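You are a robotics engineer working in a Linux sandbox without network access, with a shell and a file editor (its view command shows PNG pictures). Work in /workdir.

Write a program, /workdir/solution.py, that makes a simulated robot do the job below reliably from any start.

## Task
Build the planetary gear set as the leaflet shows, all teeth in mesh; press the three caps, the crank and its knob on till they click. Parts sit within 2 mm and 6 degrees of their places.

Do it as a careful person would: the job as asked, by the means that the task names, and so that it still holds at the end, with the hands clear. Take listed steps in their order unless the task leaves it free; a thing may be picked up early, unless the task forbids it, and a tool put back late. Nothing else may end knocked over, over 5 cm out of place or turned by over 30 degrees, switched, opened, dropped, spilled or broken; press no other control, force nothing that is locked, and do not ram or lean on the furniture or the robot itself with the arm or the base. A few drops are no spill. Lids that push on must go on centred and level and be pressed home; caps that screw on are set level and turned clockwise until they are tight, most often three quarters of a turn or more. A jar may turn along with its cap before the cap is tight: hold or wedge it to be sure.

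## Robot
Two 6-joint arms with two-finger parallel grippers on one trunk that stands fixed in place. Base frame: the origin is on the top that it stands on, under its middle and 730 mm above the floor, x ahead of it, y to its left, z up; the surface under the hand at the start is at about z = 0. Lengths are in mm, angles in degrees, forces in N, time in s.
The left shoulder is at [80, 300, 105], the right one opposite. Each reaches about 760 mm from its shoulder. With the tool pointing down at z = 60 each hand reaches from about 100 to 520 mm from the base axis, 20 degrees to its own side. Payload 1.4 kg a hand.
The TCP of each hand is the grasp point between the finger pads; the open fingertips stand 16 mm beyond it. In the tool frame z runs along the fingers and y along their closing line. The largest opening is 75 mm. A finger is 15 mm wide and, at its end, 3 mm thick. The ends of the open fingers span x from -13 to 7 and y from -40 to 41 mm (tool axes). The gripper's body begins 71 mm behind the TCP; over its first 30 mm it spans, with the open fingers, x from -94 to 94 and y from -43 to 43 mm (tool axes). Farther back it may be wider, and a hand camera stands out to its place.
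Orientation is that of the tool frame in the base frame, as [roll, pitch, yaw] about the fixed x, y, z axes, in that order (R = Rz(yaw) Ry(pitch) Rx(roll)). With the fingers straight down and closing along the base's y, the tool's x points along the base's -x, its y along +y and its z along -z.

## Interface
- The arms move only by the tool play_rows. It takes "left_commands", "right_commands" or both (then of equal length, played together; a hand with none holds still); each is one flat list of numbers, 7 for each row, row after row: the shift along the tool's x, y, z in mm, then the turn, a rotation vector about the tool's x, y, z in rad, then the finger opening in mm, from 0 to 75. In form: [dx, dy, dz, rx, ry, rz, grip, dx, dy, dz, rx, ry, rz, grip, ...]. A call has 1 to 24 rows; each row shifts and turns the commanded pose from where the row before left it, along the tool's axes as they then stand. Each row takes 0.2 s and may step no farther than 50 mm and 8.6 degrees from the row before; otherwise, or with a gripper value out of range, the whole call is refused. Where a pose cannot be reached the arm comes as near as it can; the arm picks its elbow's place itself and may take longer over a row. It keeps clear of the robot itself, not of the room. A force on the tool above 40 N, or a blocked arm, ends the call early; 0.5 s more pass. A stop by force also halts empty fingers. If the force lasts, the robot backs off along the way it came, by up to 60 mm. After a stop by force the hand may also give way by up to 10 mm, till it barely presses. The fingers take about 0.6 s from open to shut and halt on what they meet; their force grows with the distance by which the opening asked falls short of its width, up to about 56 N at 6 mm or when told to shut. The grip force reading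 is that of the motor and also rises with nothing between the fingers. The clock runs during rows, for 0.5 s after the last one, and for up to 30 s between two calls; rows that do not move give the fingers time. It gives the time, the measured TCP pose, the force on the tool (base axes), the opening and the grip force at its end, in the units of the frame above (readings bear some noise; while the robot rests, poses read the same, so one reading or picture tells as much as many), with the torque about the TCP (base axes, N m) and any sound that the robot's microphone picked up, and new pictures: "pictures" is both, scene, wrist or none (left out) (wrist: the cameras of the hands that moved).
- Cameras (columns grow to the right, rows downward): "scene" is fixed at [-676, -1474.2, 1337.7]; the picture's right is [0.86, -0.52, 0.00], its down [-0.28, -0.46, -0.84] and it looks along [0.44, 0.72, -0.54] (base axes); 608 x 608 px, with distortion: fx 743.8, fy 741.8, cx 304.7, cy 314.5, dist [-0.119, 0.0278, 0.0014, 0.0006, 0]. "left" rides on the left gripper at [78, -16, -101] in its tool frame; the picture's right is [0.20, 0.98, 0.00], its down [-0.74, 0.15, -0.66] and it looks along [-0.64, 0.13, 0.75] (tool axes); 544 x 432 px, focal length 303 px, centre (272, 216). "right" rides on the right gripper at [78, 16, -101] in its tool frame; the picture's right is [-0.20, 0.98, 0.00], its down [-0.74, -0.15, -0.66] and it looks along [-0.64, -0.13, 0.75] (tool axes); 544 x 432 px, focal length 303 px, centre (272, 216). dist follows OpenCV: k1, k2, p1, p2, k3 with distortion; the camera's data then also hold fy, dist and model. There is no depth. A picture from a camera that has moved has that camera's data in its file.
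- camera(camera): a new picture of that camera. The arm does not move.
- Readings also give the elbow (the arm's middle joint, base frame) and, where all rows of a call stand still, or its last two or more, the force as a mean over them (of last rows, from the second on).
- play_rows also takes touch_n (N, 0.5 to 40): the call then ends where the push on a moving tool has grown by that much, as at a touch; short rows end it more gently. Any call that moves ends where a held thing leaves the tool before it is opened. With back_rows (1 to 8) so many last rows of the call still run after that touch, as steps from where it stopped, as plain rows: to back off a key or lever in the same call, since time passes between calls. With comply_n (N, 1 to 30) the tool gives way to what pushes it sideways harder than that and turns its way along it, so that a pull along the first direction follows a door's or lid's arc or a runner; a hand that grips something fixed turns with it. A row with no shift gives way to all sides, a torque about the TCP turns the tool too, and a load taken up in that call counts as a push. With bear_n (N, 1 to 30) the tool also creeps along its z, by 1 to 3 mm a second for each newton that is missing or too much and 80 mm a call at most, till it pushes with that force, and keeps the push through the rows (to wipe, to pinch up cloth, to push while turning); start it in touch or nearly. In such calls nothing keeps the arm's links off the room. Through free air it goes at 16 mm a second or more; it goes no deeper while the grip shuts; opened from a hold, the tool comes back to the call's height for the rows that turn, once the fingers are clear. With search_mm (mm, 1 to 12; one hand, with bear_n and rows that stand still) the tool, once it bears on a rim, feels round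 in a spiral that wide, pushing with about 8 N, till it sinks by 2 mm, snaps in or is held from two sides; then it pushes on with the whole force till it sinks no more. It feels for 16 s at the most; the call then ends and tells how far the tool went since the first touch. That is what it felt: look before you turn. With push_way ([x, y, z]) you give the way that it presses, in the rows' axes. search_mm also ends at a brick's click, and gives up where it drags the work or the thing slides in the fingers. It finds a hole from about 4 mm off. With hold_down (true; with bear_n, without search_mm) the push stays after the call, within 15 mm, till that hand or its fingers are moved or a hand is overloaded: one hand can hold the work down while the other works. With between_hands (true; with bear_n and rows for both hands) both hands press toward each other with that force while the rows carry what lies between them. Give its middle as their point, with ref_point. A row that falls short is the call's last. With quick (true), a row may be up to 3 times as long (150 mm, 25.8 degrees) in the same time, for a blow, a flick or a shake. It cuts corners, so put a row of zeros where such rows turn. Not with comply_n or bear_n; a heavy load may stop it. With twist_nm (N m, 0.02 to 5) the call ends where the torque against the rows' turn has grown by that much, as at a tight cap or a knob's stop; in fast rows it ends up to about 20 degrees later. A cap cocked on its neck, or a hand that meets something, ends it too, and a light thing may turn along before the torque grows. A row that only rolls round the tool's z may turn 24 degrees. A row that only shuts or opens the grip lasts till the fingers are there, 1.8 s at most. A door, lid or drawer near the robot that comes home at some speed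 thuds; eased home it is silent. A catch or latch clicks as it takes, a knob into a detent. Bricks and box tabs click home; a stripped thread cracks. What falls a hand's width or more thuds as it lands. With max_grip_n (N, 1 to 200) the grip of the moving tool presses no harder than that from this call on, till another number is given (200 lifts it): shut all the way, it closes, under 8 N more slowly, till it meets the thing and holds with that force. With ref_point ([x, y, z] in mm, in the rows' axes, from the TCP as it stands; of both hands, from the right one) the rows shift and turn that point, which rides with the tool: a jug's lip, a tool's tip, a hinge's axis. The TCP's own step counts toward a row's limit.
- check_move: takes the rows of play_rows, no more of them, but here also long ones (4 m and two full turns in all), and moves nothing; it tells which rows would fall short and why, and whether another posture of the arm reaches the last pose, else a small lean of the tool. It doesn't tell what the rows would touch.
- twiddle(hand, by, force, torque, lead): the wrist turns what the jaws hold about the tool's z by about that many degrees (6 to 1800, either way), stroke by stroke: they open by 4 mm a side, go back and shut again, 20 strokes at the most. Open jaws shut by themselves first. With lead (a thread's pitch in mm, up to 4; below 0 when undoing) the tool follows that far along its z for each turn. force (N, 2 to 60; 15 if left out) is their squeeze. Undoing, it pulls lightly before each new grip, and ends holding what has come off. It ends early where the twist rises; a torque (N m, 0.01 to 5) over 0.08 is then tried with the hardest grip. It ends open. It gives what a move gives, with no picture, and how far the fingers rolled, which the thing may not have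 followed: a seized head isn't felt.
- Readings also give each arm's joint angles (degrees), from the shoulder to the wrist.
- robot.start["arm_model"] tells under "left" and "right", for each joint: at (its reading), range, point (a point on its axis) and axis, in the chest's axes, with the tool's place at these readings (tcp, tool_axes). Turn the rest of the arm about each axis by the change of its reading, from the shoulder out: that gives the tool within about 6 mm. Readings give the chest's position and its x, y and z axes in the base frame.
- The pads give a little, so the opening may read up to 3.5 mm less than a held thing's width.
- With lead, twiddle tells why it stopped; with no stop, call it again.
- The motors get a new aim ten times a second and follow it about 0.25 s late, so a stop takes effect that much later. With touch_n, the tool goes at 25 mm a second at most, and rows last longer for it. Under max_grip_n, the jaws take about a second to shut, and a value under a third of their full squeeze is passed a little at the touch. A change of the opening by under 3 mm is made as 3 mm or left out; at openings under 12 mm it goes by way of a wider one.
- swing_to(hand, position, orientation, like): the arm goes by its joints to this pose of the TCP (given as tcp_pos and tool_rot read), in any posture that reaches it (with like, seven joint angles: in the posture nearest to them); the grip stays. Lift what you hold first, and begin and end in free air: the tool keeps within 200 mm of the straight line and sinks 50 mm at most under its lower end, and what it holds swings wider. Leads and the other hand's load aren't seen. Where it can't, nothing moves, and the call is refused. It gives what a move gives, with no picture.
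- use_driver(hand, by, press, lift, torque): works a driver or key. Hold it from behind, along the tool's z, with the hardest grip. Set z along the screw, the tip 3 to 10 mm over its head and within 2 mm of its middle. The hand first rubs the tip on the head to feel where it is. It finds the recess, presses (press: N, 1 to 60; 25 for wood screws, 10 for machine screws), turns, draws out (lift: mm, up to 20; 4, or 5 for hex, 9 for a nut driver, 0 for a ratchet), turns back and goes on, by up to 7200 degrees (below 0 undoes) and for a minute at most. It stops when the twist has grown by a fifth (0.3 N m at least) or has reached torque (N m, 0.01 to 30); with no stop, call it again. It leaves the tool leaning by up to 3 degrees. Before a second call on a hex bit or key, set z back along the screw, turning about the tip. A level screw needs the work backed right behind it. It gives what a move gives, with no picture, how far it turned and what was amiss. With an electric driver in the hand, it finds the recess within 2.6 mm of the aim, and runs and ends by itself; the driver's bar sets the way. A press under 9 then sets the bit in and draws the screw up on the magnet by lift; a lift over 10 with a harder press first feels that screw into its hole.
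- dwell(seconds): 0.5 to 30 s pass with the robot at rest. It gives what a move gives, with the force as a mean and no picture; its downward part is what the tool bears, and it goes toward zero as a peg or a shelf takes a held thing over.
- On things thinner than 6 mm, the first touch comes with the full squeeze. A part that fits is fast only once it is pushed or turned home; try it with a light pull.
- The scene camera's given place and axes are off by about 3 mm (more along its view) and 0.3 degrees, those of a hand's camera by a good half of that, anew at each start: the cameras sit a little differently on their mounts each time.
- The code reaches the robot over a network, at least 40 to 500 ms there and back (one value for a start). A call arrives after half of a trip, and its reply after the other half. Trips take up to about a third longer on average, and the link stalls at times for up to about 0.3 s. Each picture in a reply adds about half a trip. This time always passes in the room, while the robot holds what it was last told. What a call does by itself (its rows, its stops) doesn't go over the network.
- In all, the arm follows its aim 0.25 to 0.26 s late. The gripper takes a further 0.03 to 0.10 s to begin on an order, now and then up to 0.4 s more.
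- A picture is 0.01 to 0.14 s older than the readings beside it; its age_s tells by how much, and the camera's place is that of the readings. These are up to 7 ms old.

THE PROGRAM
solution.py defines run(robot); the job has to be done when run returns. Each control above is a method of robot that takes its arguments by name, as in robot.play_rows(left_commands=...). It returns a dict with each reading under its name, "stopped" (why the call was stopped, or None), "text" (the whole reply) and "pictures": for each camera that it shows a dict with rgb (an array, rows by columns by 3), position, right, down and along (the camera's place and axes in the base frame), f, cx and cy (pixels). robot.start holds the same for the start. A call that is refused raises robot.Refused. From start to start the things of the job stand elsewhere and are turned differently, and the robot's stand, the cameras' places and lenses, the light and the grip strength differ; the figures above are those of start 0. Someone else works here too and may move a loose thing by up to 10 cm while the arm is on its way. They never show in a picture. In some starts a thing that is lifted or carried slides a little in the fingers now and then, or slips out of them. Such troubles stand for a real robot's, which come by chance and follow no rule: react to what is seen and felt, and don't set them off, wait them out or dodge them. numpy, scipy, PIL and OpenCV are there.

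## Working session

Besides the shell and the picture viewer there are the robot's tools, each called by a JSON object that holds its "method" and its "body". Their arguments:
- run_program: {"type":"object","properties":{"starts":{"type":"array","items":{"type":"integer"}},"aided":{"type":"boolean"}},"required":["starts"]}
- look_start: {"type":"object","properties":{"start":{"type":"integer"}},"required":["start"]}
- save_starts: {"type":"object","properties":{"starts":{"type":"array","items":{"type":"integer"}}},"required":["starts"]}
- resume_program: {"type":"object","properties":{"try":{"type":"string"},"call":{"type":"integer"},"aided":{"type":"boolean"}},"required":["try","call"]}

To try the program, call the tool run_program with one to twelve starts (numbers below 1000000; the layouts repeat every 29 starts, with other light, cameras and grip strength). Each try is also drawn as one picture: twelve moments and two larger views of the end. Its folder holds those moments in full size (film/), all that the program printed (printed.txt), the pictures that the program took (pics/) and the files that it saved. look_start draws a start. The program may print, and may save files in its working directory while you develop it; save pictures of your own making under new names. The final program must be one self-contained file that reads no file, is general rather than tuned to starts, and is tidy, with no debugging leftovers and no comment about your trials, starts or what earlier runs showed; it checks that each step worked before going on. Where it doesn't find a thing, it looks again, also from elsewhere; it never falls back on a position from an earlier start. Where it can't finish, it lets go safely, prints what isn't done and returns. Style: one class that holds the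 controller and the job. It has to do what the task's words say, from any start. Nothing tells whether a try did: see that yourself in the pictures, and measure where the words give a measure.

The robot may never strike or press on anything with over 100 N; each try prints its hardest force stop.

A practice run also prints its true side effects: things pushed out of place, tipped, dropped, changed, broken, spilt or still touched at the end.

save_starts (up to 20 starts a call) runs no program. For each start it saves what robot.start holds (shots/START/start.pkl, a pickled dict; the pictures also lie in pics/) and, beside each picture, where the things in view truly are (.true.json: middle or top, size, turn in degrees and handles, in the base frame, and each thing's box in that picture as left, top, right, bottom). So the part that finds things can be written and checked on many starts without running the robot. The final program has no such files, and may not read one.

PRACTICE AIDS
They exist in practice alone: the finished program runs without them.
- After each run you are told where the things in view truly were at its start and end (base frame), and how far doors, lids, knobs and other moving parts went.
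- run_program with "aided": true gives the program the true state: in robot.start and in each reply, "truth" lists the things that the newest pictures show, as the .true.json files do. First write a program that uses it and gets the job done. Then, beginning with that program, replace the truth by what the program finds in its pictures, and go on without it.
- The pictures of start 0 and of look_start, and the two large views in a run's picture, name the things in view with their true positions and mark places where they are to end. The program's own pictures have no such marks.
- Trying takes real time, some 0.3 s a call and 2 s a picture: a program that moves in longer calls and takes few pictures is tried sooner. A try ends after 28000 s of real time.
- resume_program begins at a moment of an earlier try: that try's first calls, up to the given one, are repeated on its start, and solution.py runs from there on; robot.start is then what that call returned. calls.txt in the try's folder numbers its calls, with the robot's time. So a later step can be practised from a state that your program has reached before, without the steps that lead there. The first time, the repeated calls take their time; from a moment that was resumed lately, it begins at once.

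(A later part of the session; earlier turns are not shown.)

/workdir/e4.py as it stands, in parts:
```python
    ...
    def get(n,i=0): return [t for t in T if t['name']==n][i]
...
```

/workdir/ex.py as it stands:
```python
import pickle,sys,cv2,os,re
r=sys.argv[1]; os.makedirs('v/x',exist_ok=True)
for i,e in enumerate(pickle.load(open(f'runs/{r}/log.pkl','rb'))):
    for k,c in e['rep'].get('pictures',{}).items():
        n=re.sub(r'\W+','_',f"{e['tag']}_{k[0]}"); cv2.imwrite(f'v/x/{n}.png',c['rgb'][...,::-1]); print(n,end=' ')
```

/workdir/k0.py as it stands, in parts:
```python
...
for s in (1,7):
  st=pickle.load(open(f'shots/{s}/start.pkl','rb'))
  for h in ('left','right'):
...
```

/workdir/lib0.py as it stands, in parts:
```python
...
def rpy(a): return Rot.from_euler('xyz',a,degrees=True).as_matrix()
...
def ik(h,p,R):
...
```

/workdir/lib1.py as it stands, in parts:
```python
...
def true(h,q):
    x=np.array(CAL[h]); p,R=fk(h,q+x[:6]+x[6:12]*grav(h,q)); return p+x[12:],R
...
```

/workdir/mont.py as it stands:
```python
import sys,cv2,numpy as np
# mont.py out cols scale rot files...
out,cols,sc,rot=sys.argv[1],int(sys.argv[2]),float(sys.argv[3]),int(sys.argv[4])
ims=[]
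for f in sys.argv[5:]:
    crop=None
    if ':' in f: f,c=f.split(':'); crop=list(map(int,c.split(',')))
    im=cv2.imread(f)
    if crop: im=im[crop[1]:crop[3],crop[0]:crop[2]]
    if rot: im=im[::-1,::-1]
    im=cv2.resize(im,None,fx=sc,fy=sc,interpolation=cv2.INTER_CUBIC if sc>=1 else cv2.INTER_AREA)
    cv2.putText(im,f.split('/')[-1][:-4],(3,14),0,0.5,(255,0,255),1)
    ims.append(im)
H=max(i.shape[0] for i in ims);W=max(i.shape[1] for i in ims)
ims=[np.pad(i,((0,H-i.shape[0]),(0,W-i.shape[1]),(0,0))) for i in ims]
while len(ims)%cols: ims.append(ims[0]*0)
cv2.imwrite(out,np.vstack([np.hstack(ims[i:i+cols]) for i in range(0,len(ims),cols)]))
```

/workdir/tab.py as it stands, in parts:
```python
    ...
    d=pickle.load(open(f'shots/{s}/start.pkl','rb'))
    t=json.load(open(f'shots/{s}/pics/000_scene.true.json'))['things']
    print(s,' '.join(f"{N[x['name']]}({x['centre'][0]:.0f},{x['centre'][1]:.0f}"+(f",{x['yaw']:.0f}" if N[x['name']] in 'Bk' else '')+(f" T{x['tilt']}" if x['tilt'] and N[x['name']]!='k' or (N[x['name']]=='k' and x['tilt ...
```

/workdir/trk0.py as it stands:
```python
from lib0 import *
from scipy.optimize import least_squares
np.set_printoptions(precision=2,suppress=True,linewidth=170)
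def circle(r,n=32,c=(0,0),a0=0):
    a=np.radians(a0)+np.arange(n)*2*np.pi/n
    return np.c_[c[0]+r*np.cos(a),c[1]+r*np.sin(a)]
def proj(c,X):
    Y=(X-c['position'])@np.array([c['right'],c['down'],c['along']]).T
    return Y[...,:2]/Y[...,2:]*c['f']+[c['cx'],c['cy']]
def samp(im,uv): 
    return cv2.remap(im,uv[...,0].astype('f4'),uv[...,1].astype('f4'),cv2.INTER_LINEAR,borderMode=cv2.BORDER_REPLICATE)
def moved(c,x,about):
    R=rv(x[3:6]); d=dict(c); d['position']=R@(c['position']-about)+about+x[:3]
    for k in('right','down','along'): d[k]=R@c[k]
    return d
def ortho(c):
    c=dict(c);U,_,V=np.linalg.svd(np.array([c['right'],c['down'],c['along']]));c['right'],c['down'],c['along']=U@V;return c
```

```bash
cd /workdir; rm v/x/*; python3 ex.py 007_start1; python3 -c "
import pickle
for e in pickle.load(open('runs/007_start1/log.pkl','rb')):
    x=[l for l in e['rep']['text'].split('\n') if 'reach' in l]
    if x: print(e['tag'],x,e['rep'][e['h']+'_joint angles'])
"; cd v/x;  python3 ../../mont.py ../a.png 3 1.1 1 base_41* base_70* base_20* ring_10* sun_10* crank_60*
```

```text
base_41_50_l base_70_40_l base_20_20_l ring_10_45_l ring_20_0_l knob_60_40_l carrier_67_35_l carrier_80_0_l planet_67_35_l sun_10_40_r sun_65_50_r crank_60_40_r crank_5_40_r planet_gear_pre_l planet_gear_held_l planet_gear_0_5_0_0_85__r pin_cap_pre_l pin_cap_held_l pin_cap_0_5_0_0_85__r planet_carrier_pre_l planet_carrier_held_l planet_carrier_0_5_0_0_85__r sun_gear_pre_r sun_gear_held_r sun_gear_0_5_0_0_85__l crank_arm_pre_r crank_arm_held_r crank_arm_0_5_0_0_85__l crank_knob_pre_l crank_knob_held_l crank_knob_1_0_0_25__r crank_knob_1_0_0_7__r carrier -67 35 ["left hand out of reach, approached as far as the arm can: row 2 (row 2: the arm would meet the robot's body; short by 4.0 mm and 0.0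 degrees)"] [63.0, -29.8, 0.0, 151.6, 21.8, 87.9, -1.9]
planet carrier pre ["left hand out of reach, approached as far as the arm can: row 2 (row 2: the arm would meet the robot's body; short by 6.0 mm and 0.0 degrees)"] [69.5, -11.4, 0.0, 135.8, 55.0, 89.9, -11.5]
 ["left hand out of reach, approached as far as the arm can: row 1 (row 1: the arm would meet the robot's body; short by 5.0 mm and 0.0 degrees)"] [69.5, -11.4, 0.0, 135.8, 55.0, 89.9, -11.5]
 ["left hand out of reach, approached as far as the arm can: row 1 (row 1: the arm would meet the robot's body; short by 11.0 mm and 0.0 degrees)"] [69.5, -11.4, 0.0, 135.8, 55.0, 89.9, -11.5]
 ["left hand out of reach, approached as far as the arm can: row 1 (row 1: the arm would meet the robot's body; short by 11.0 mm and 0.0 degrees)"] [69.5, -11.4, 0.0, 135.8, 55.0, 89.9, -11.5]
```

View /workdir/v/a.png

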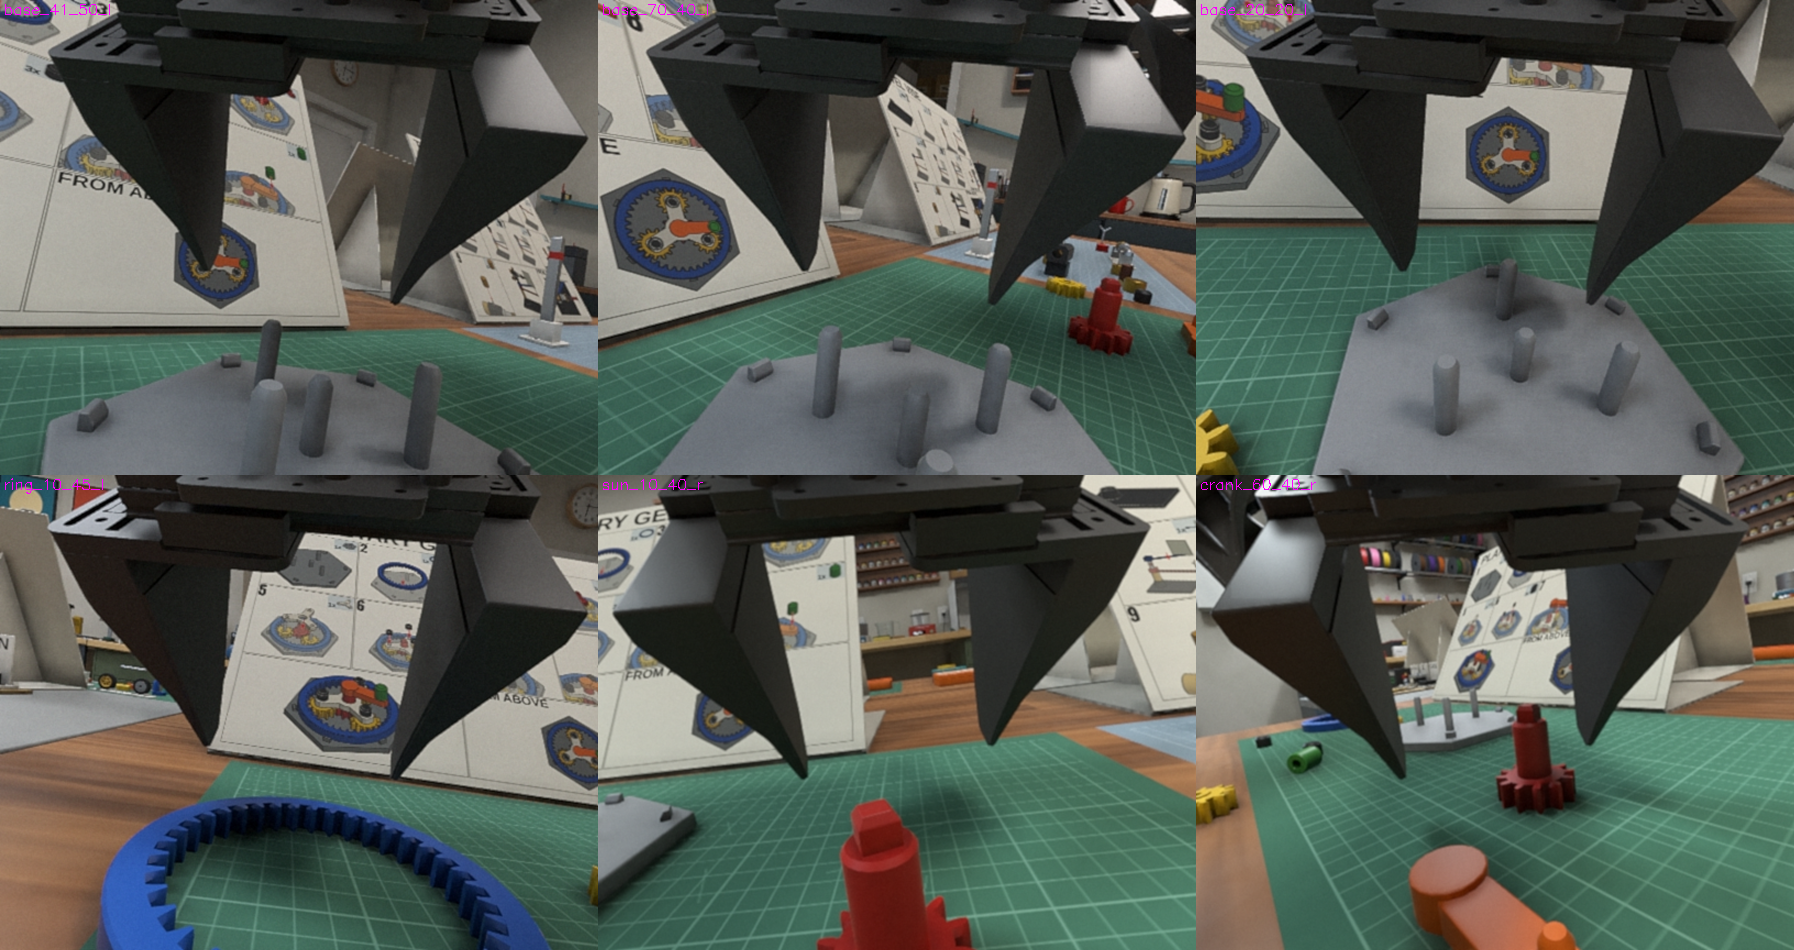

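```bash
cd /workdir/v/x; C=":160,0,384,190"; python3 ../../mont.py ../a.png 3 2.2 0 pin_cap_0_5_0_0_85__r.png$C sun_gear_0_5_0_0_85__l.png$C crank_arm_0_5_0_0_85__l.png$C crank_knob_1_0_0_25__r.png$C crank_knob_1_0_0_7__r.png$C carrier_80_0_l.png:160,0,384,190
```

```text
(no output)
```

View /workdir/v/a.png

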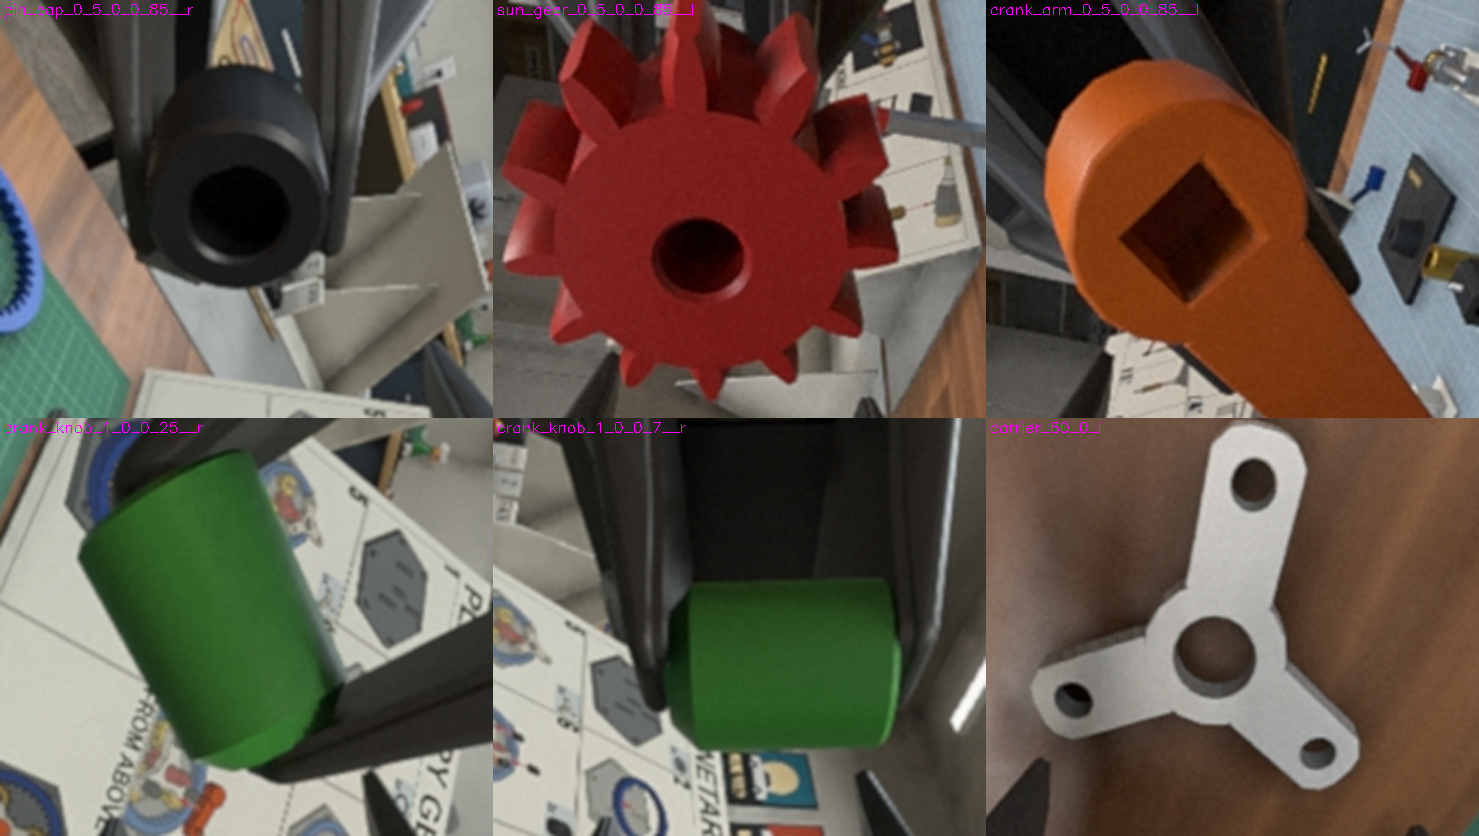

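```bash
cd /workdir
cat > rect.py <<'E'
from trk0 import *
import json,sys
def sproj(c,X):
    Y=(X-c['position'])@np.array([c['right'],c['down'],c['along']]).T; x,y=Y[...,0]/Y[...,2],Y[...,1]/Y[...,2]
    k1,k2,p1,p2,k3=c.get('dist',np.zeros(5)); r=x*x+y*y; d=1+k1*r+k2*r*r+k3*r**3
    return np.stack([(x*d+2*p1*x*y+p2*(r+2*x*x))*c['f']+c['cx'],(y*d+p1*(r+2*y*y)+2*p2*x*y)*c.get('fy',c['f'])+c['cy']],-1)
xs=np.arange(700,40,-2.5);ys=np.arange(550,-500,-2.5)
G=np.stack([*np.meshgrid(xs,ys,indexing='ij'),np.zeros((len(xs),len(ys)))],-1)
out=[]
for s in map(int,sys.argv[1:]):
    c=pickle.load(open(f'shots/{s}/start.pkl','rb'))['pictures']['scene']; u=sproj(c,G).astype('f4')
    im=cv2.remap(c['rgb'][...,::-1].copy(),u[...,0],u[...,1],cv2.INTER_LINEAR)
    P=lambda x,y:(int((550-y)/2.5),int((700-x)/2.5))
    for x in(500,600): cv2.line(im,P(x,550),P(x,-500),(255,0,255),1)
    for y in(-300,300): cv2.line(im,P(700,y),P(40,y),(255,0,255),1)
    for t in json.load(open(f'shots/{s}/pics/000_scene.true.json'))['things']:
        cv2.circle(im,P(*t['centre'][:2]),5 if t['name']=='square stem' else 2,(0,0,255) if t['name']=='square stem' else (0,255,255),-1)
    cv2.putText(im,str(s),(3,20),0,.7,(255,255,255),2); out.append(im)
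cv2.imwrite('v/a.png',np.vstack([np.hstack(out[i:i+4]) for i in range(0,len(out),4)]))
E
python3 rect.py 0 1 2 4 6 7 12 13 15 16 17 18 19 20 24 25
```

```text
(no output)
```

View /workdir/v/a.png

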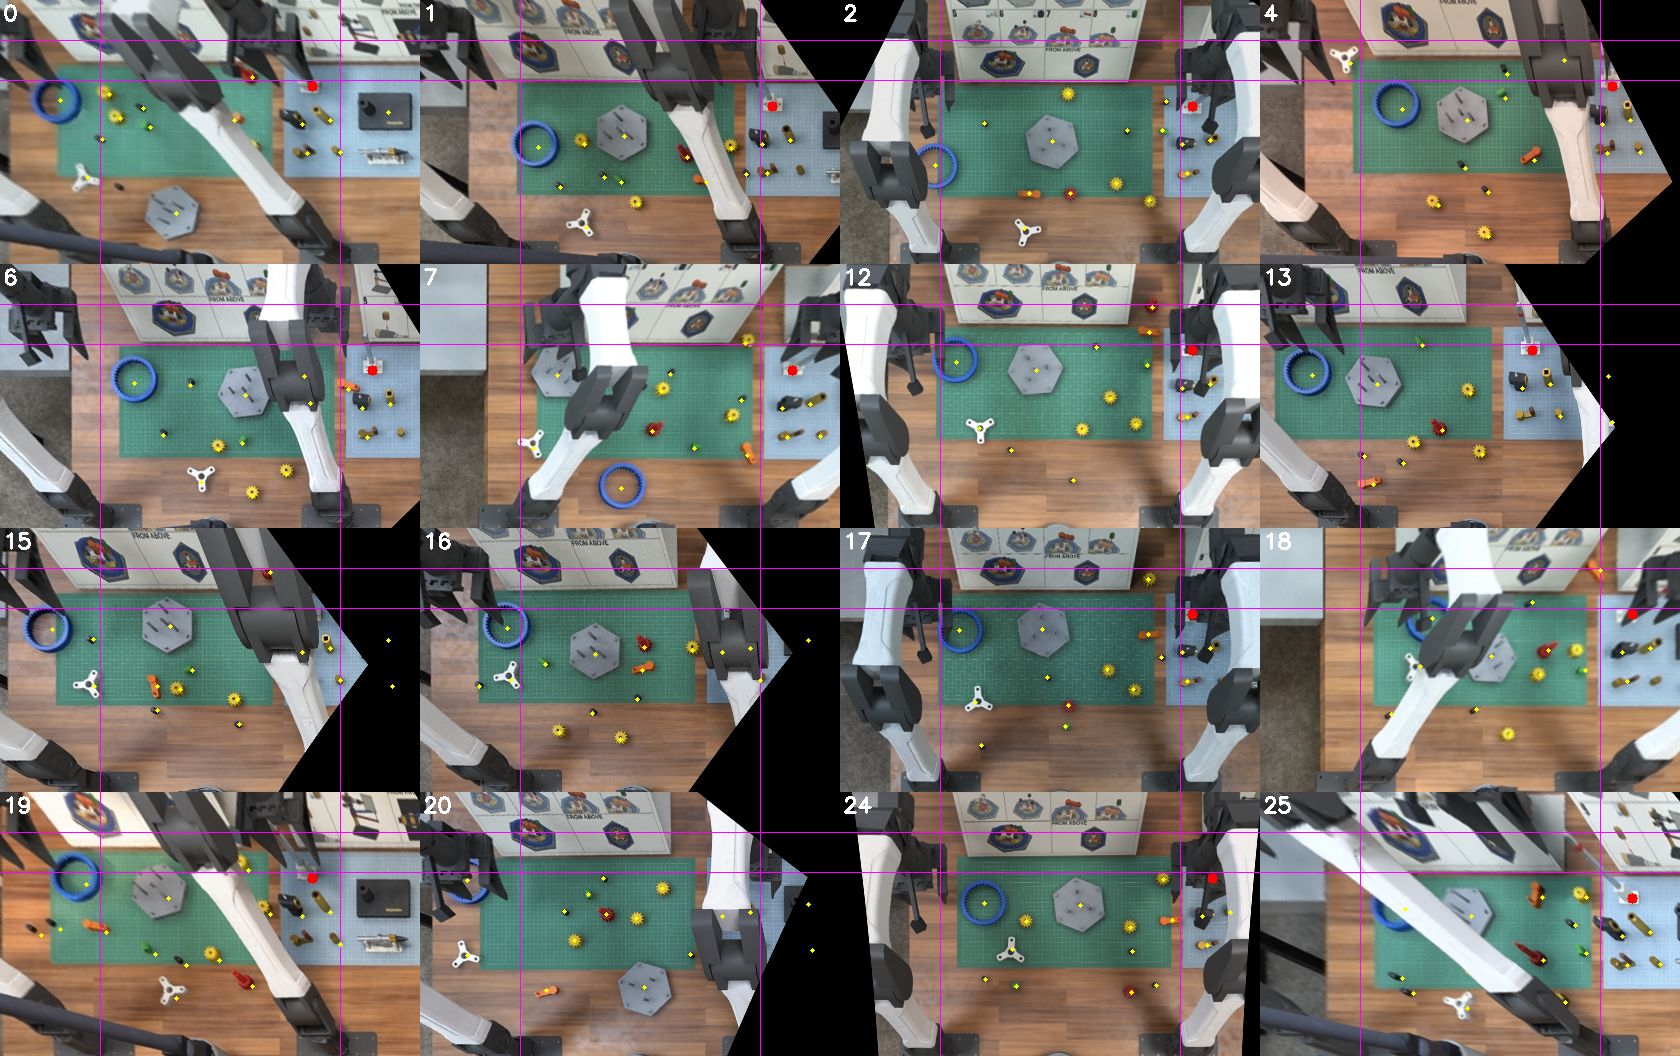

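```bash
cd /workdir
cat > col.py <<'E'
from trk0 import *
import json
from collections import defaultdict
D=defaultdict(list); tiles=defaultdict(list)
for s in range(29):
    st=pickle.load(open(f'shots/{s}/start.pkl','rb'))
    for h in('left','right'):
        im=st['pictures'][h]['rgb']; fm=cv2.dilate(cv2.imread(f'v/fm_{h}.png',0),np.ones((7,7),'u1'))
        D['finger'].append(np.median(im[fm>0],0))
        for t in json.load(open(f'shots/{s}/pics/000_{h}.true.json'))['things']:
            if 'box' in t:
                l,u,r,b=t['box']
                if fm[u:b,l:r].mean()>60 or min(r-l,b-u)<12: continue
                m=max(r-l,b-u)*.7; M=np.array([[48/m,0,48-(l+r)/2*48/m],[0,48/m,48-(u+b)/2*48/m]])
                tiles[t['name']].append(cv2.warpAffine(im,M,(96,96)))
rows=[]
for k in('planet gear','pin cap','crank knob','crank arm','sun gear','planet carrier','ring gear','gear base','brass sleeve'):
    t=tiles[k]; t=t[::max(1,len(t)//14)][:14]; rows.append(np.hstack(t+[np.zeros((96,96,3),'u1')]*(14-len(t))))
cv2.imwrite('v/a.png',np.vstack(rows)[...,::-1])
f=np.array(D['finger']); print(np.percentile(f.mean(1),[0,10,50,90,100]),np.percentile(f[:,0]/f[:,1],[0,10,50,90,100]),np.percentile(f[:,2]/f[:,1],[0,10,50,90,100]))
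E
python3 col.py
```

```text
[38.33 45.57 54.67 62.1  67.67] [0.92 0.97 1.02 1.08 1.36] [0.76 0.93 0.97 1.03 1.07]
```

View /workdir/v/a.png

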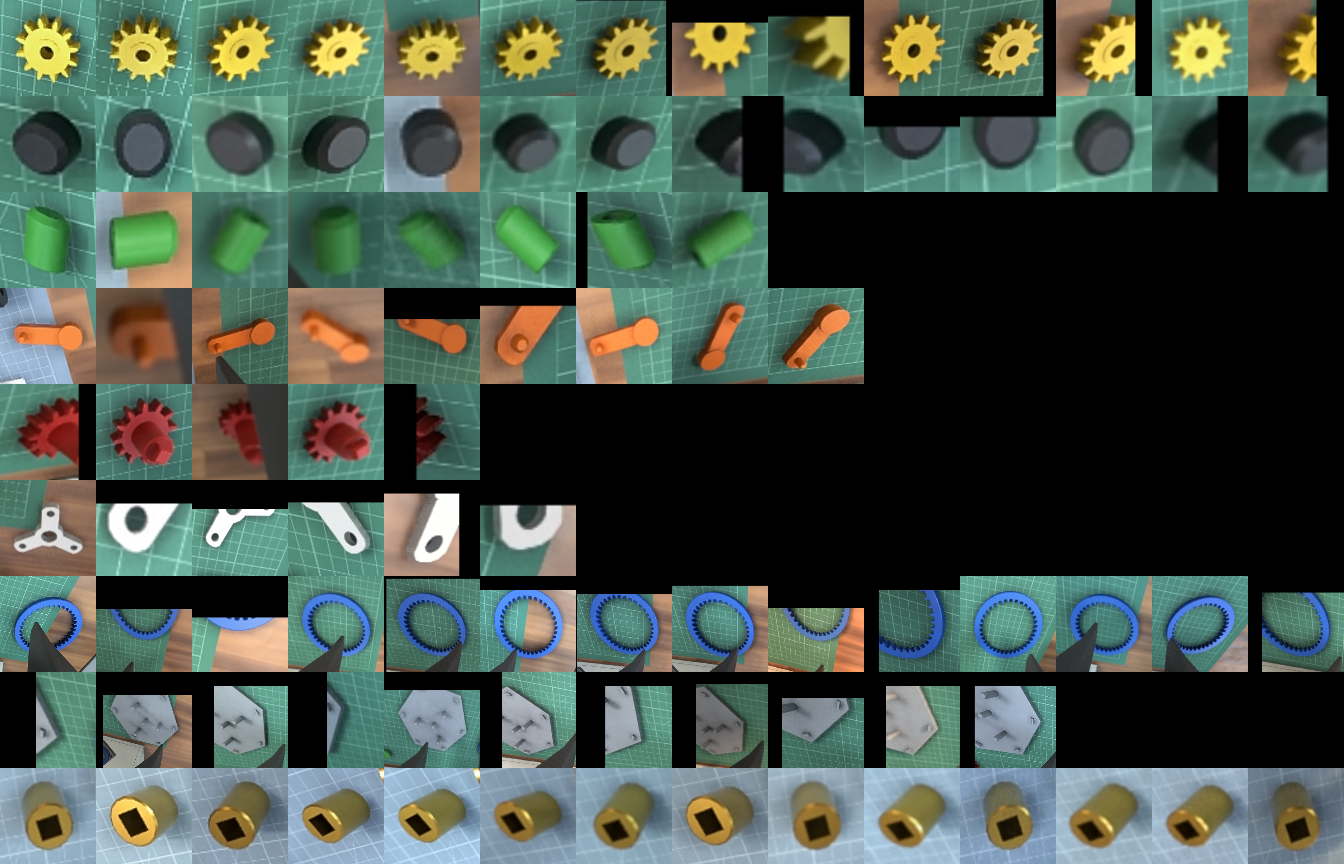

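```bash
cd /workdir; mkdir -p src; cat > src/a_geo.py <<'E'
"""Builds the planetary gear set of the leaflet with a two-armed robot.

The hand cameras find the parts, calibrate the arms and guide every pick and fit: the outline of a
solid model is matched to the edges in the picture. Poses are 4 x 4 matrices; mm, degrees and N.
"""
import math
from types import SimpleNamespace as Record

import cv2
import numpy as np
from scipy import ndimage
from scipy.spatial.transform import Rotation

# ---------------------------------------------------------------- poses


def turn(vector):
    """The rotation matrix of a rotation vector in degrees."""
    return cv2.Rodrigues(np.radians(np.asarray(vector, float)))[0]


def turn_vector(matrix):
    return Rotation.from_matrix(matrix[:3, :3]).as_rotvec(degrees=True)


def pose(position=(0, 0, 0), rotation=None):
    matrix = np.eye(4)
    matrix[:3, 3] = position
    if rotation is not None:
        matrix[:3, :3] = rotation
    return matrix


def shift(x=0.0, y=0.0, z=0.0):
    return pose((x, y, z))


def spin(axis, degrees):
    """A turn about the x (0), y (1) or z (2) axis."""
    i, j = (axis + 1) % 3, (axis + 2) % 3
    cos, sin = math.cos(math.radians(degrees)), math.sin(math.radians(degrees))
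    matrix = np.eye(4)
    matrix[i, i], matrix[i, j], matrix[j, i], matrix[j, j] = cos, -sin, sin, cos
    return matrix


def inverse(matrix):
    return pose(-matrix[:3, :3].T @ matrix[:3, 3], matrix[:3, :3].T)


def apply(matrix, points):
    return np.asarray(points) @ matrix[:3, :3].T + matrix[:3, 3]


def nudged(matrix, step):
    """The pose shifted by step[:3] and turned about its own origin by step[3:]."""
    return pose(matrix[:3, 3] + step[:3], turn(step[3:6]) @ matrix[:3, :3])


def offset(matrix, reference):
    """The step that nudges the reference pose into this one."""
    return np.r_[matrix[:3, 3] - reference[:3, 3], turn_vector(matrix[:3, :3] @ reference[:3, :3].T)]


def heading(matrix):
    return math.degrees(math.atan2(matrix[1, 0], matrix[0, 0]))


def tilt(matrix):
    return math.degrees(math.acos(np.clip(matrix[2, 2], -1, 1)))


def wrap(angle, period=360.0):
    return (angle + period / 2) % period - period / 2


def ramp(value, low, high):
    return np.clip((value - low) / (high - low), 0, 1)


def unit(vectors):
    return vectors / (np.linalg.norm(vectors, axis=-1, keepdims=True) + 1e-9)


# ---------------------------------------------------------------- solids


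def circle(radius, count=24, x=0.0, y=0.0, start=0.0):
    angles = np.radians(start + np.arange(count) * 360 / count)
    return np.c_[x + radius * np.cos(angles), y + radius * np.sin(angles)]


def box(x0, x1, y0, y1):
    return np.array([[x0, y0], [x1, y0], [x1, y1], [x0, y1]], float)


def repeated(outline, count):
    """An outline repeated all the way round the origin."""
    return np.vstack([np.asarray(outline) @ spin(2, k * 360 / count)[:2, :2].T for k in range(count)])


def mirrored(half):
    """An outline from its half below the x axis."""
    half = np.asarray(half, float)
    return np.vstack([half, half[::-1] * [1, -1]])


def loft(*levels):
    """A body through (outline, z) levels, from the bottom up; outlines run anticlockwise."""
    return np.array([np.c_[outline, np.full(len(outline), z)] for outline, z in levels])


def lathe(*levels, x=0.0, y=0.0):
    return loft(*[(circle(radius, 24, x, y), z) for radius, z in levels])


def solid(*bodies, spacing=1.5):
    """Faces and edge samples of a solid. A body is a loft, or a list of a loft and its holes."""
    quads, facing, lids, edges = [], [], [], []
    for body in bodies:
        walls = [body] if isinstance(body, np.ndarray) else [body[0]] + [hole[:, ::-1] for hole in body[1:]]
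        lids += [[wall[end] for wall in walls] for end in (0, -1)]
        for wall in walls:
            beside = np.roll(wall, -1, axis=1)
            normals = unit(np.cross(beside[1:] - wall[:-1], wall[1:] - beside[:-1]))
            quads.append(np.stack([wall[:-1], beside[:-1], beside[1:], wall[1:]], 2).reshape(-1, 4, 3))
            facing.append(normals.reshape(-1, 3))
            up = np.broadcast_to([0, 0, 1.0], normals[:1].shape)
            stack = np.concatenate([-up, normals, up])
            edges.append(np.stack([wall, beside, stack[:-1], stack[1:]], 2).reshape(-1, 4, 3))
            edges.append(np.stack([wall[:-1], wall[1:], normals, np.roll(normals, 1, axis=1)], 2).reshape(-1, 4, 3))
    edges = np.concatenate(edges)
    counts = np.maximum(1, np.round(np.linalg.norm(edges[:, 1] - edges[:, 0], axis=1) / spacing)).astype(int)
    share = np.concatenate([(np.arange(count) + 0.5) / count for count in counts])
    start, end, left, right = np.repeat(edges, counts, axis=0).transpose(1, 0, 2)
    return Record(quads=np.concatenate(quads), facing=np.concatenate(facing), lids=lids,
                  points=start + share[:, None] * (end - start), along=unit(end - start), left=left, right=right)

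E
python3 ex.py 006_start1 >/dev/null; python3 - <<'E'
import cv2,numpy as np
o=[]
for n in('open75_l','open0_l'):
    im=cv2.imread(f'/workdir/v/x/{n}.png')[120:]; im=(255*(im/255.)**.55).astype('u1'); im=cv2.resize(im,None,fx=1.7,fy=1.7,interpolation=cv2.INTER_CUBIC)
    for x in range(0,544,50): cv2.putText(im,str(x),(int(x*1.7),10),0,.35,(255,0,255)); 
    for y in range(150,432,50):
        cv2.putText(im,str(y),(0,int((y-120)*1.7)),0,.35,(255,0,255))
        for x in range(0,544,50): cv2.circle(im,(int(x*1.7),int((y-120)*1.7)),1,(255,0,255),-1)
    o.append(im)
cv2.imwrite('/workdir/v/a.png',np.hstack(o))
E
```

```text
(no output)
```

View /workdir/v/a.png

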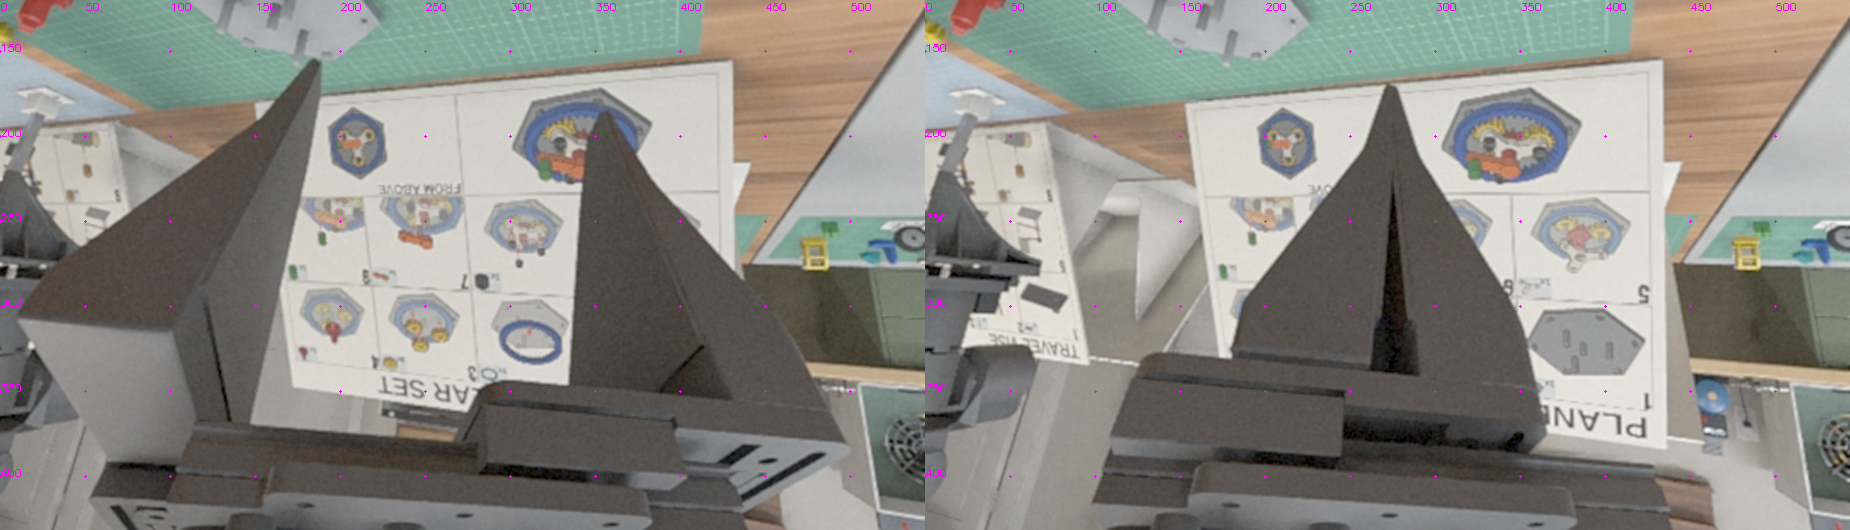

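```bash
cd /workdir; cat > src/c_vis.py <<'E'
# ---------------------------------------------------------------- pictures


def balanced(rgb, white):
    """The picture as floats, with the colour cast of a neutral reference taken out."""
    return rgb.astype(np.float32) * (white.mean() / white).astype(np.float32)


def likeness(view, colour):
    """For each pixel, from 0 to 1, how much it looks like the named colour."""
    if colour not in view.maps:
        red, green, blue = cv2.split(cv2.GaussianBlur(view.image, (0, 0), 0.7))
        top = np.maximum(np.maximum(red, green), blue) + 8
        low = np.minimum(np.minimum(red, green), blue)
        light = (red + green + blue) / 3 / view.grey
        neutral = ramp(np.maximum(np.maximum(red - blue, (green - red) * 0.9), (blue - red) * 0.7) / top, 0.3, 0.1)
        rules = {
            "yellow": lambda: ramp((np.minimum(red, green) - blue) / top, 0.26, 0.5),
            "red": lambda: ramp(np.minimum(red - 2 * green + blue, red - blue) / top, 0.25, 0.5),
            "blue": lambda: ramp((blue - np.maximum(green, red)) / top, 0.17, 0.36),
            "green": lambda: ramp((green - np.maximum(red, blue)) / top, 0.24, 0.42),
            "orange": lambda: (ramp((red - blue) / top, 0.52, 0.72) * ramp(green / top, 0.72, 0.62)
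                               * ramp((green - blue) / top, 0.04, 0.14)),
            "grey": lambda: neutral * ramp(light, 0.2, 0.5),
            "white": lambda: neutral * (0.6 * ramp(light, 0.6, 1.4) + 0.4 * ramp(light, 2.0, 3.2)),
            "black": lambda: ramp(light, 2.3, 1.1) * ramp((top - 8 - low) / (top + 12), 0.3, 0.14),
            "mat": lambda: ramp(np.minimum((green - red) / 2, green - blue) / top, 0.0, 0.1),
            "wood": lambda: ramp(np.minimum(red - green, red - blue) / top, 0.06, 0.16),
        }
        view.maps[colour] = rules[colour]().astype(np.float32)
    return view.maps[colour]


def pixels(view, points):
    """Where points, given in the camera's own axes, show in its picture."""
    flat = points[..., :2] / np.maximum(points[..., 2:], 5.0)
    if view.dist is not None:
        k1, k2, p1, p2, k3 = view.dist
        x, y = flat[..., 0], flat[..., 1]
        square = np.minimum(x * x + y * y, 1.0)
        gain = 1 + square * (k1 + square * (k2 + square * k3))
        flat = np.stack([x * gain + 2 * p1 * x * y + p2 * (square + 2 * x * x),
                         y * gain + 2 * p2 * x * y + p1 * (square + 2 * y * y)], -1)
    return flat * view.focal + view.centre


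def project(view, points):
    return pixels(view, apply(inverse(view.pose), points))


def ground_point(view, pixel, height):
    """Where the line of sight through a pixel comes down to that height."""
    flat = (np.asarray(pixel, float) - view.centre) / view.focal
    if view.dist is not None:
        flat = cv2.undistortPoints(flat.reshape(1, 1, 2), np.eye(3), view.dist).ravel()
    ray = view.pose[:3, :3] @ np.r_[flat, 1]
    return view.pose[:3, 3] + ray * (height - view.pose[2, 3]) / min(ray[2], -0.02)


def sample(image, places, outside=0.0):
    places = np.asarray(places, np.float32)
    if places.ndim == 2:
        return sample(image, places[:, None], outside)[:, 0]
    return cv2.remap(image, places[..., 0], places[..., 1], cv2.INTER_LINEAR, borderValue=outside)


def cover(view, shape, place):
    """The mask of the pixels that a solid covers."""
    mask = np.zeros(view.image.shape[:2], np.uint8)
    local = inverse(view.pose) @ place
    front = np.sum((inverse(local)[:3, 3] - shape.quads[:, 0]) * shape.facing, axis=1) > 0

    def corners(points):
        return np.round(np.clip(pixels(view, apply(local, points)), -2000, 2000) * 16).astype(np.int32)

    for quad in corners(shape.quads[front]):
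        cv2.fillConvexPoly(mask, quad, 1, shift=4)
    for lid in shape.lids:
        cv2.fillPoly(mask, [corners(loop) for loop in lid], 1, shift=4)
    return mask


def outline(view, shape, place, hidden):
    """The visible outline of a solid: its points (own axes), their pixels and outward normals."""
    local = inverse(view.pose) @ place
    sight = inverse(local)[:3, 3] - shape.points
    rim = np.sum(sight * shape.left, axis=1) * np.sum(sight * shape.right, axis=1) < 0
    points = shape.points[rim]
    spots = pixels(view, apply(local, points))
    along = unit(pixels(view, apply(local, points + 0.1 * shape.along[rim])) - spots)
    normals = np.c_[along[:, 1], -along[:, 0]]
    outward = pixels(view, apply(local, points + 0.1 * (shape.left + shape.right)[rim])) - spots
    normals *= np.where(np.sum(normals * outward, axis=1) < 0, -1, 1)[:, None]
    mask = cover(view, shape, place).astype(np.float32)
    keep = sample(mask, spots + 2.0 * normals) < 0.3
    for step in (-2.5, 2.5):
        keep &= sample(hidden, spots + step * normals, 1.0) < 0.1
    return points[keep], spots[keep], normals[keep]


def contrast(view, colour, spots, normals):
    """How clearly the colour ends at each outline point."""
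    looks = likeness(view, colour)
    return sample(looks, spots - 1.8 * normals) - sample(looks, spots + 1.8 * normals)


def find_edges(view, colour, spots, normals, reach, hidden):
    """Along each normal: how far off the colour's edge lies, in pixels, and how far to trust that."""
    steps = np.arange(-reach - 1.5, reach + 1.6, 0.5)
    lines = spots[:, None] + steps[None, :, None] * normals[:, None]
    profile = sample(likeness(view, colour), lines)
    drop = (profile[:, :-6] - profile[:, 6:]) * (sample(hidden, lines[:, 3:-3], 1.0) < 0.1)
    steps = steps[3:-3]
    best = np.argmax(drop * (1 - 0.5 * (steps / reach) ** 2), axis=1)
    weights = np.maximum(drop, 0) * (np.abs(steps - steps[best, None]) <= 1.5)
    found = weights @ steps / (weights.sum(axis=1) + 1e-6)
    return found, ramp(drop[np.arange(len(best)), best], 0.1, 0.4)


def refine_edges(view, spots, normals, found):
    """Moves each edge to where the pixels are half way between the colours on its two sides."""
    steps = np.linspace(-2.2, 2.2, 11)
    for _ in range(2):
        lines = spots[:, None] + (found[:, None] + steps)[..., None] * normals[:, None]
        shades = sample(view.image, lines)
        shades = shades - shades[:, -1:]
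        span = shades[:, 0]
        span = span - 0.7 * span.mean(axis=1, keepdims=True)
        share = np.einsum("nsc,nc->ns", shades, span)
        share = np.clip(share / (share[:, :1] + 1e-6), -0.2, 1.2)
        found = found + np.clip((share.sum(axis=1) - 5.5) * 0.44, -0.8, 0.8)
    return found


def match(view, shape, colour, place, slack, hidden, reaches=(6, 4, 2.5, 2, 2), axes=np.eye(3), expected=None):
    """Fits a solid's pose to the edges in the picture.

    slack holds the spread of the pose about the expected one: three shifts and three turns, along
    the given axes. The result has the pose, the share of the outline that agrees with it, and what
    the picture alone tells: its information matrix and the pull that is left.
    """
    expected = place if expected is None else expected
    frame = np.kron(np.eye(2), axes)
    prior = frame @ np.diag(1 / np.square(slack)) @ frame.T
    camera = inverse(view.pose)
    for reach in reaches:
        points, spots, normals = outline(view, shape, place, hidden)
        if len(points) < 8:
            return None
        found, trust = find_edges(view, colour, spots, normals, reach, hidden)
        if reach <= 2:
            found = refine_edges(view, spots, normals, found)
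        world = apply(place, points)
        local = apply(camera, world)
        pull = view.focal * normals
        gradient = np.c_[pull, -np.sum(pull * local[:, :2], axis=1) / local[:, 2]] / local[:, 2:] @ camera[:3, :3]
        # The last unknown is a blur that moves the whole outline outward.
        slopes = np.c_[gradient, np.radians(np.cross(world - place[:3, 3], gradient)), np.ones(len(points))]
        noise, step = max(0.3, reach / 7), np.zeros(7)
        worth = trust * min(1.0, 40 / len(points)) / noise ** 2
        for softness in (4, 3, 2, 1.5, 1.5):
            weights = worth / (1 + ((found - slopes @ step) / (softness * noise)) ** 2) ** 2
            normal, right = slopes.T * weights @ slopes, slopes.T * weights @ found
            normal[6, 6] += 1 / 0.12 ** 2
            total = normal + np.pad(prior, (0, 1))
            step = np.linalg.solve(total, right - np.r_[prior @ offset(place, expected), 0])
        place = nudged(place, step)
    left = right - normal @ step
    agrees = (np.abs(found - slopes @ step) < 1.0) & (trust > 0.3)
    return Record(pose=place, share=agrees.mean(), count=int(agrees.sum()), spread=np.linalg.inv(total)[:6, :6],
                  information=normal[:6, :6] - np.outer(normal[6, :6], normal[6, :6]) / normal[6, 6],
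                  pull=left[:6] - normal[6, :6] * left[6] / normal[6, 6])


E
cat > dev.py <<'E'
import pickle,glob,sys
import lib0
exec(open('/workdir/src/a_geo.py').read()); exec(open('/workdir/src/c_vis.py').read())
from scipy.optimize import least_squares
np.set_printoptions(precision=2,suppress=True,linewidth=170)
L=dict(vars(lib0)); exec(open('/workdir/lib1.py').read(),L)
def mkview(rep,h,cal=True):
    c=rep['pictures'][h]; U,_,V=np.linalg.svd(np.array([c['right'],c['down'],c['along']]).T)
    cam=pose(c['position'],U@V); tool=pose(rep[h+'_tcp_pos'],lib0.rpy(rep[h+'_tool_rot']))
    mount=inverse(tool)@cam
    if cal: tool=pose(*L['true'](h,lib0.ik(h,tool[:3,3],tool[:3,:3])))
    w=np.median(c['rgb'][398:428,180:360].reshape(-1,3),0)
    return Record(image=balanced(c['rgb'],w),rgb=c['rgb'],grey=55.,maps={},pose=tool@mount,tool=tool,mount=mount,focal=np.array([c['f']]*2),centre=np.array([c['cx']-.5,c['cy']-.5]),dist=None,h=h,opening=rep[h+'_opening'])
def views(run):
    out={}
    for e in pickle.load(open(f'/workdir/runs/{run}/log.pkl','rb')):
        for h in e['rep'].get('pictures',{}):
            k=e['tag']+'_'+h[0]
            while k in out: k+='+'
            out[k]=mkview(e['rep'],h); out[k].rep=e['rep']
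    return out
def overlay(v,items,size=420,box=None,gam=.75):
    S=[outline(v,sh,pl,hid) for sh,pl,hid in items]; u=np.vstack([s[1] for s in S])
    lo,hi=(u.min(0),u.max(0)) if box is None else np.array(box).reshape(2,2); c=(lo+hi)/2; k=size/((hi-lo).max()+16)
    M=np.array([[k,0,size/2-k*c[0]],[0,k,size/2-k*c[1]]]); im=cv2.warpAffine((255*(v.rgb[...,::-1]/255.)**gam).astype('u1'),M,(size,size),flags=cv2.INTER_CUBIC)
    for p in u@M[:,:2].T+M[:,2]: cv2.circle(im,(int(p[0]*8),int(p[1]*8)),8,(255,0,255),-1,cv2.LINE_AA,3)
    return im
def sheet(ims,cols=4,name='/workdir/v/a.png'):
    ims=list(ims)
    while len(ims)%cols: ims.append(ims[0]*0)
    cv2.imwrite(name,np.vstack([np.hstack(ims[i:i+cols]) for i in range(0,len(ims),cols)]))
def fitshape(make,par,data,colour,sig=1.0,its=(3,2,2,2),slack=(3,3,1,1,1,6),bias=None):
    "data: list of [view,pose,hidden]; fits shape parameters and poses together"
    names=list(par); x0=np.array([par[k] for k in names],float); x=x0.copy(); P0=[d[1].copy() for d in data]
    sg=np.array([sig.get(k,1) if isinstance(sig,dict) else sig for k in names])
    mk=lambda x:make(Record(**dict(zip(names,x))))
    for reach in its:
        sh=mk(x); obs=[]
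        for d in data:
            pts,sp,nr=outline(d[0],sh,d[1],d[2]); f,t=find_edges(d[0],colour,sp,nr,reach,d[2])
            if reach<=2: f=refine_edges(d[0],sp,nr,f)
            obs.append((pts,sp+f[:,None]*nr,nr,t))
        from scipy.spatial import cKDTree
        J=[]
        for i in range(len(x)):
            s2=mk(x+1e-4*np.eye(len(x))[i]); dd,ii=cKDTree(sh.points).query(np.vstack([o[0] for o in obs]))
            J.append((s2.points[ii]-sh.points[ii])/1e-4 if len(s2.points)==len(sh.points) else np.zeros((len(ii),3)))
        J=np.array(J); cuts=np.cumsum([0]+[len(o[0]) for o in obs])
        def res(y):
            D=np.tensordot(y[:len(x)],J,1); r=[]
            for k,(d,o) in enumerate(zip(data,obs)):
                pl=nudged(d[1],y[len(x)+6*k:len(x)+6*k+6])
                e=((project(d[0],apply(pl,o[0]+D[cuts[k]:cuts[k+1]]))-o[1])*o[2]).sum(1)/max(.4,reach/5)
                r+= [np.sign(e)*np.sqrt(np.log1p(e*e))*o[3]*.7,offset(pl,P0[k])/slack]
            return np.concatenate(r+[(x+y[:len(x)]-x0)/sg])
        y=least_squares(res,np.zeros(len(x)+6*len(data)),max_nfev=25).x
        for k,d in enumerate(data): d[1]=nudged(d[1],y[len(x)+6*k:len(x)+6*k+6])
        x=x+y[:len(x)]
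    print({k:round(float(v),2) for k,v in zip(names,x)}); return mk(x)
E
cat > f1.py <<'E'
from dev import *
V=views('006_start1'); v=V['open75_l']; print(v.mount[:3,3])
def bp(u,y):
    r=v.mount[:3,:3]@np.r_[(np.array(u)-v.centre)/v.focal,1]; return v.mount[:3,3]+r*(y-v.mount[1,3])/r[1]
for u in [(357,186),(350,189),(345,202),(336,345),(365,205),(385,260),(412,320)]: print(u,bp(u,37.5))
for u in [(188,156),(187,175),(148,368),(120,288),(134,365)]: print(u,bp(u,-37.5))
def tri(u1,u2,dy):
    A=[];b=[]
    for u,s in((u1,dy),(u2,0)):
        r=unit(v.mount[:3,:3]@np.r_[(np.array(u)-v.centre)/v.focal,1]); M=np.eye(3)-np.outer(r,r); A.append(M); b.append(M@(v.mount[:3,3]-[0,s,0]))
    return np.linalg.lstsq(np.vstack(A),np.hstack(b),rcond=None)[0]
print('tip',tri((184,155),(271,170),-37.5),tri((357,186),(275,171),37.5))
print('shoulder',tri((12,305),(188,297+30),-37.5),tri((157,197),(257,213),-37.5),tri((380,226),(291,214),37.5),tri((498,384),(365,376),37.5),tri((452,300),(343,292),37.5))
E
python3 f1.py
```

```text
[  77.42  -15.65 -102.03]
(357, 186) [ 8.33 37.5   8.14]
(350, 189) [ 2.72 37.5  13.44]
(345, 202) [-4.37 37.5  12.37]
(336, 345) [-41.97  37.5  -40.26]
(365, 205) [ 8.97 37.5  -6.04]
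(385, 260) [  8.81  37.5  -35.16]
(412, 320) [ 10.78  37.5  -58.24]
(188, 156) [  5.07 -37.5   13.44]
(187, 175) [ -4.2  -37.5   12.44]
(148, 368) [-49.45 -37.5  -53.08]
(120, 288) [ 14.55 -37.5  -61.29]
(134, 365) [-24.47 -37.5  -62.19]
tip [ 6.7  -1.24 11.23] [8.14 0.22 8.65]
shoulder [  9.72 -21.26 -65.85] [  1.99  -5.72 -13.26] [  3.16   7.64 -11.46] [  5.23  22.85 -71.36] [  5.02  21.95 -46.35]
```

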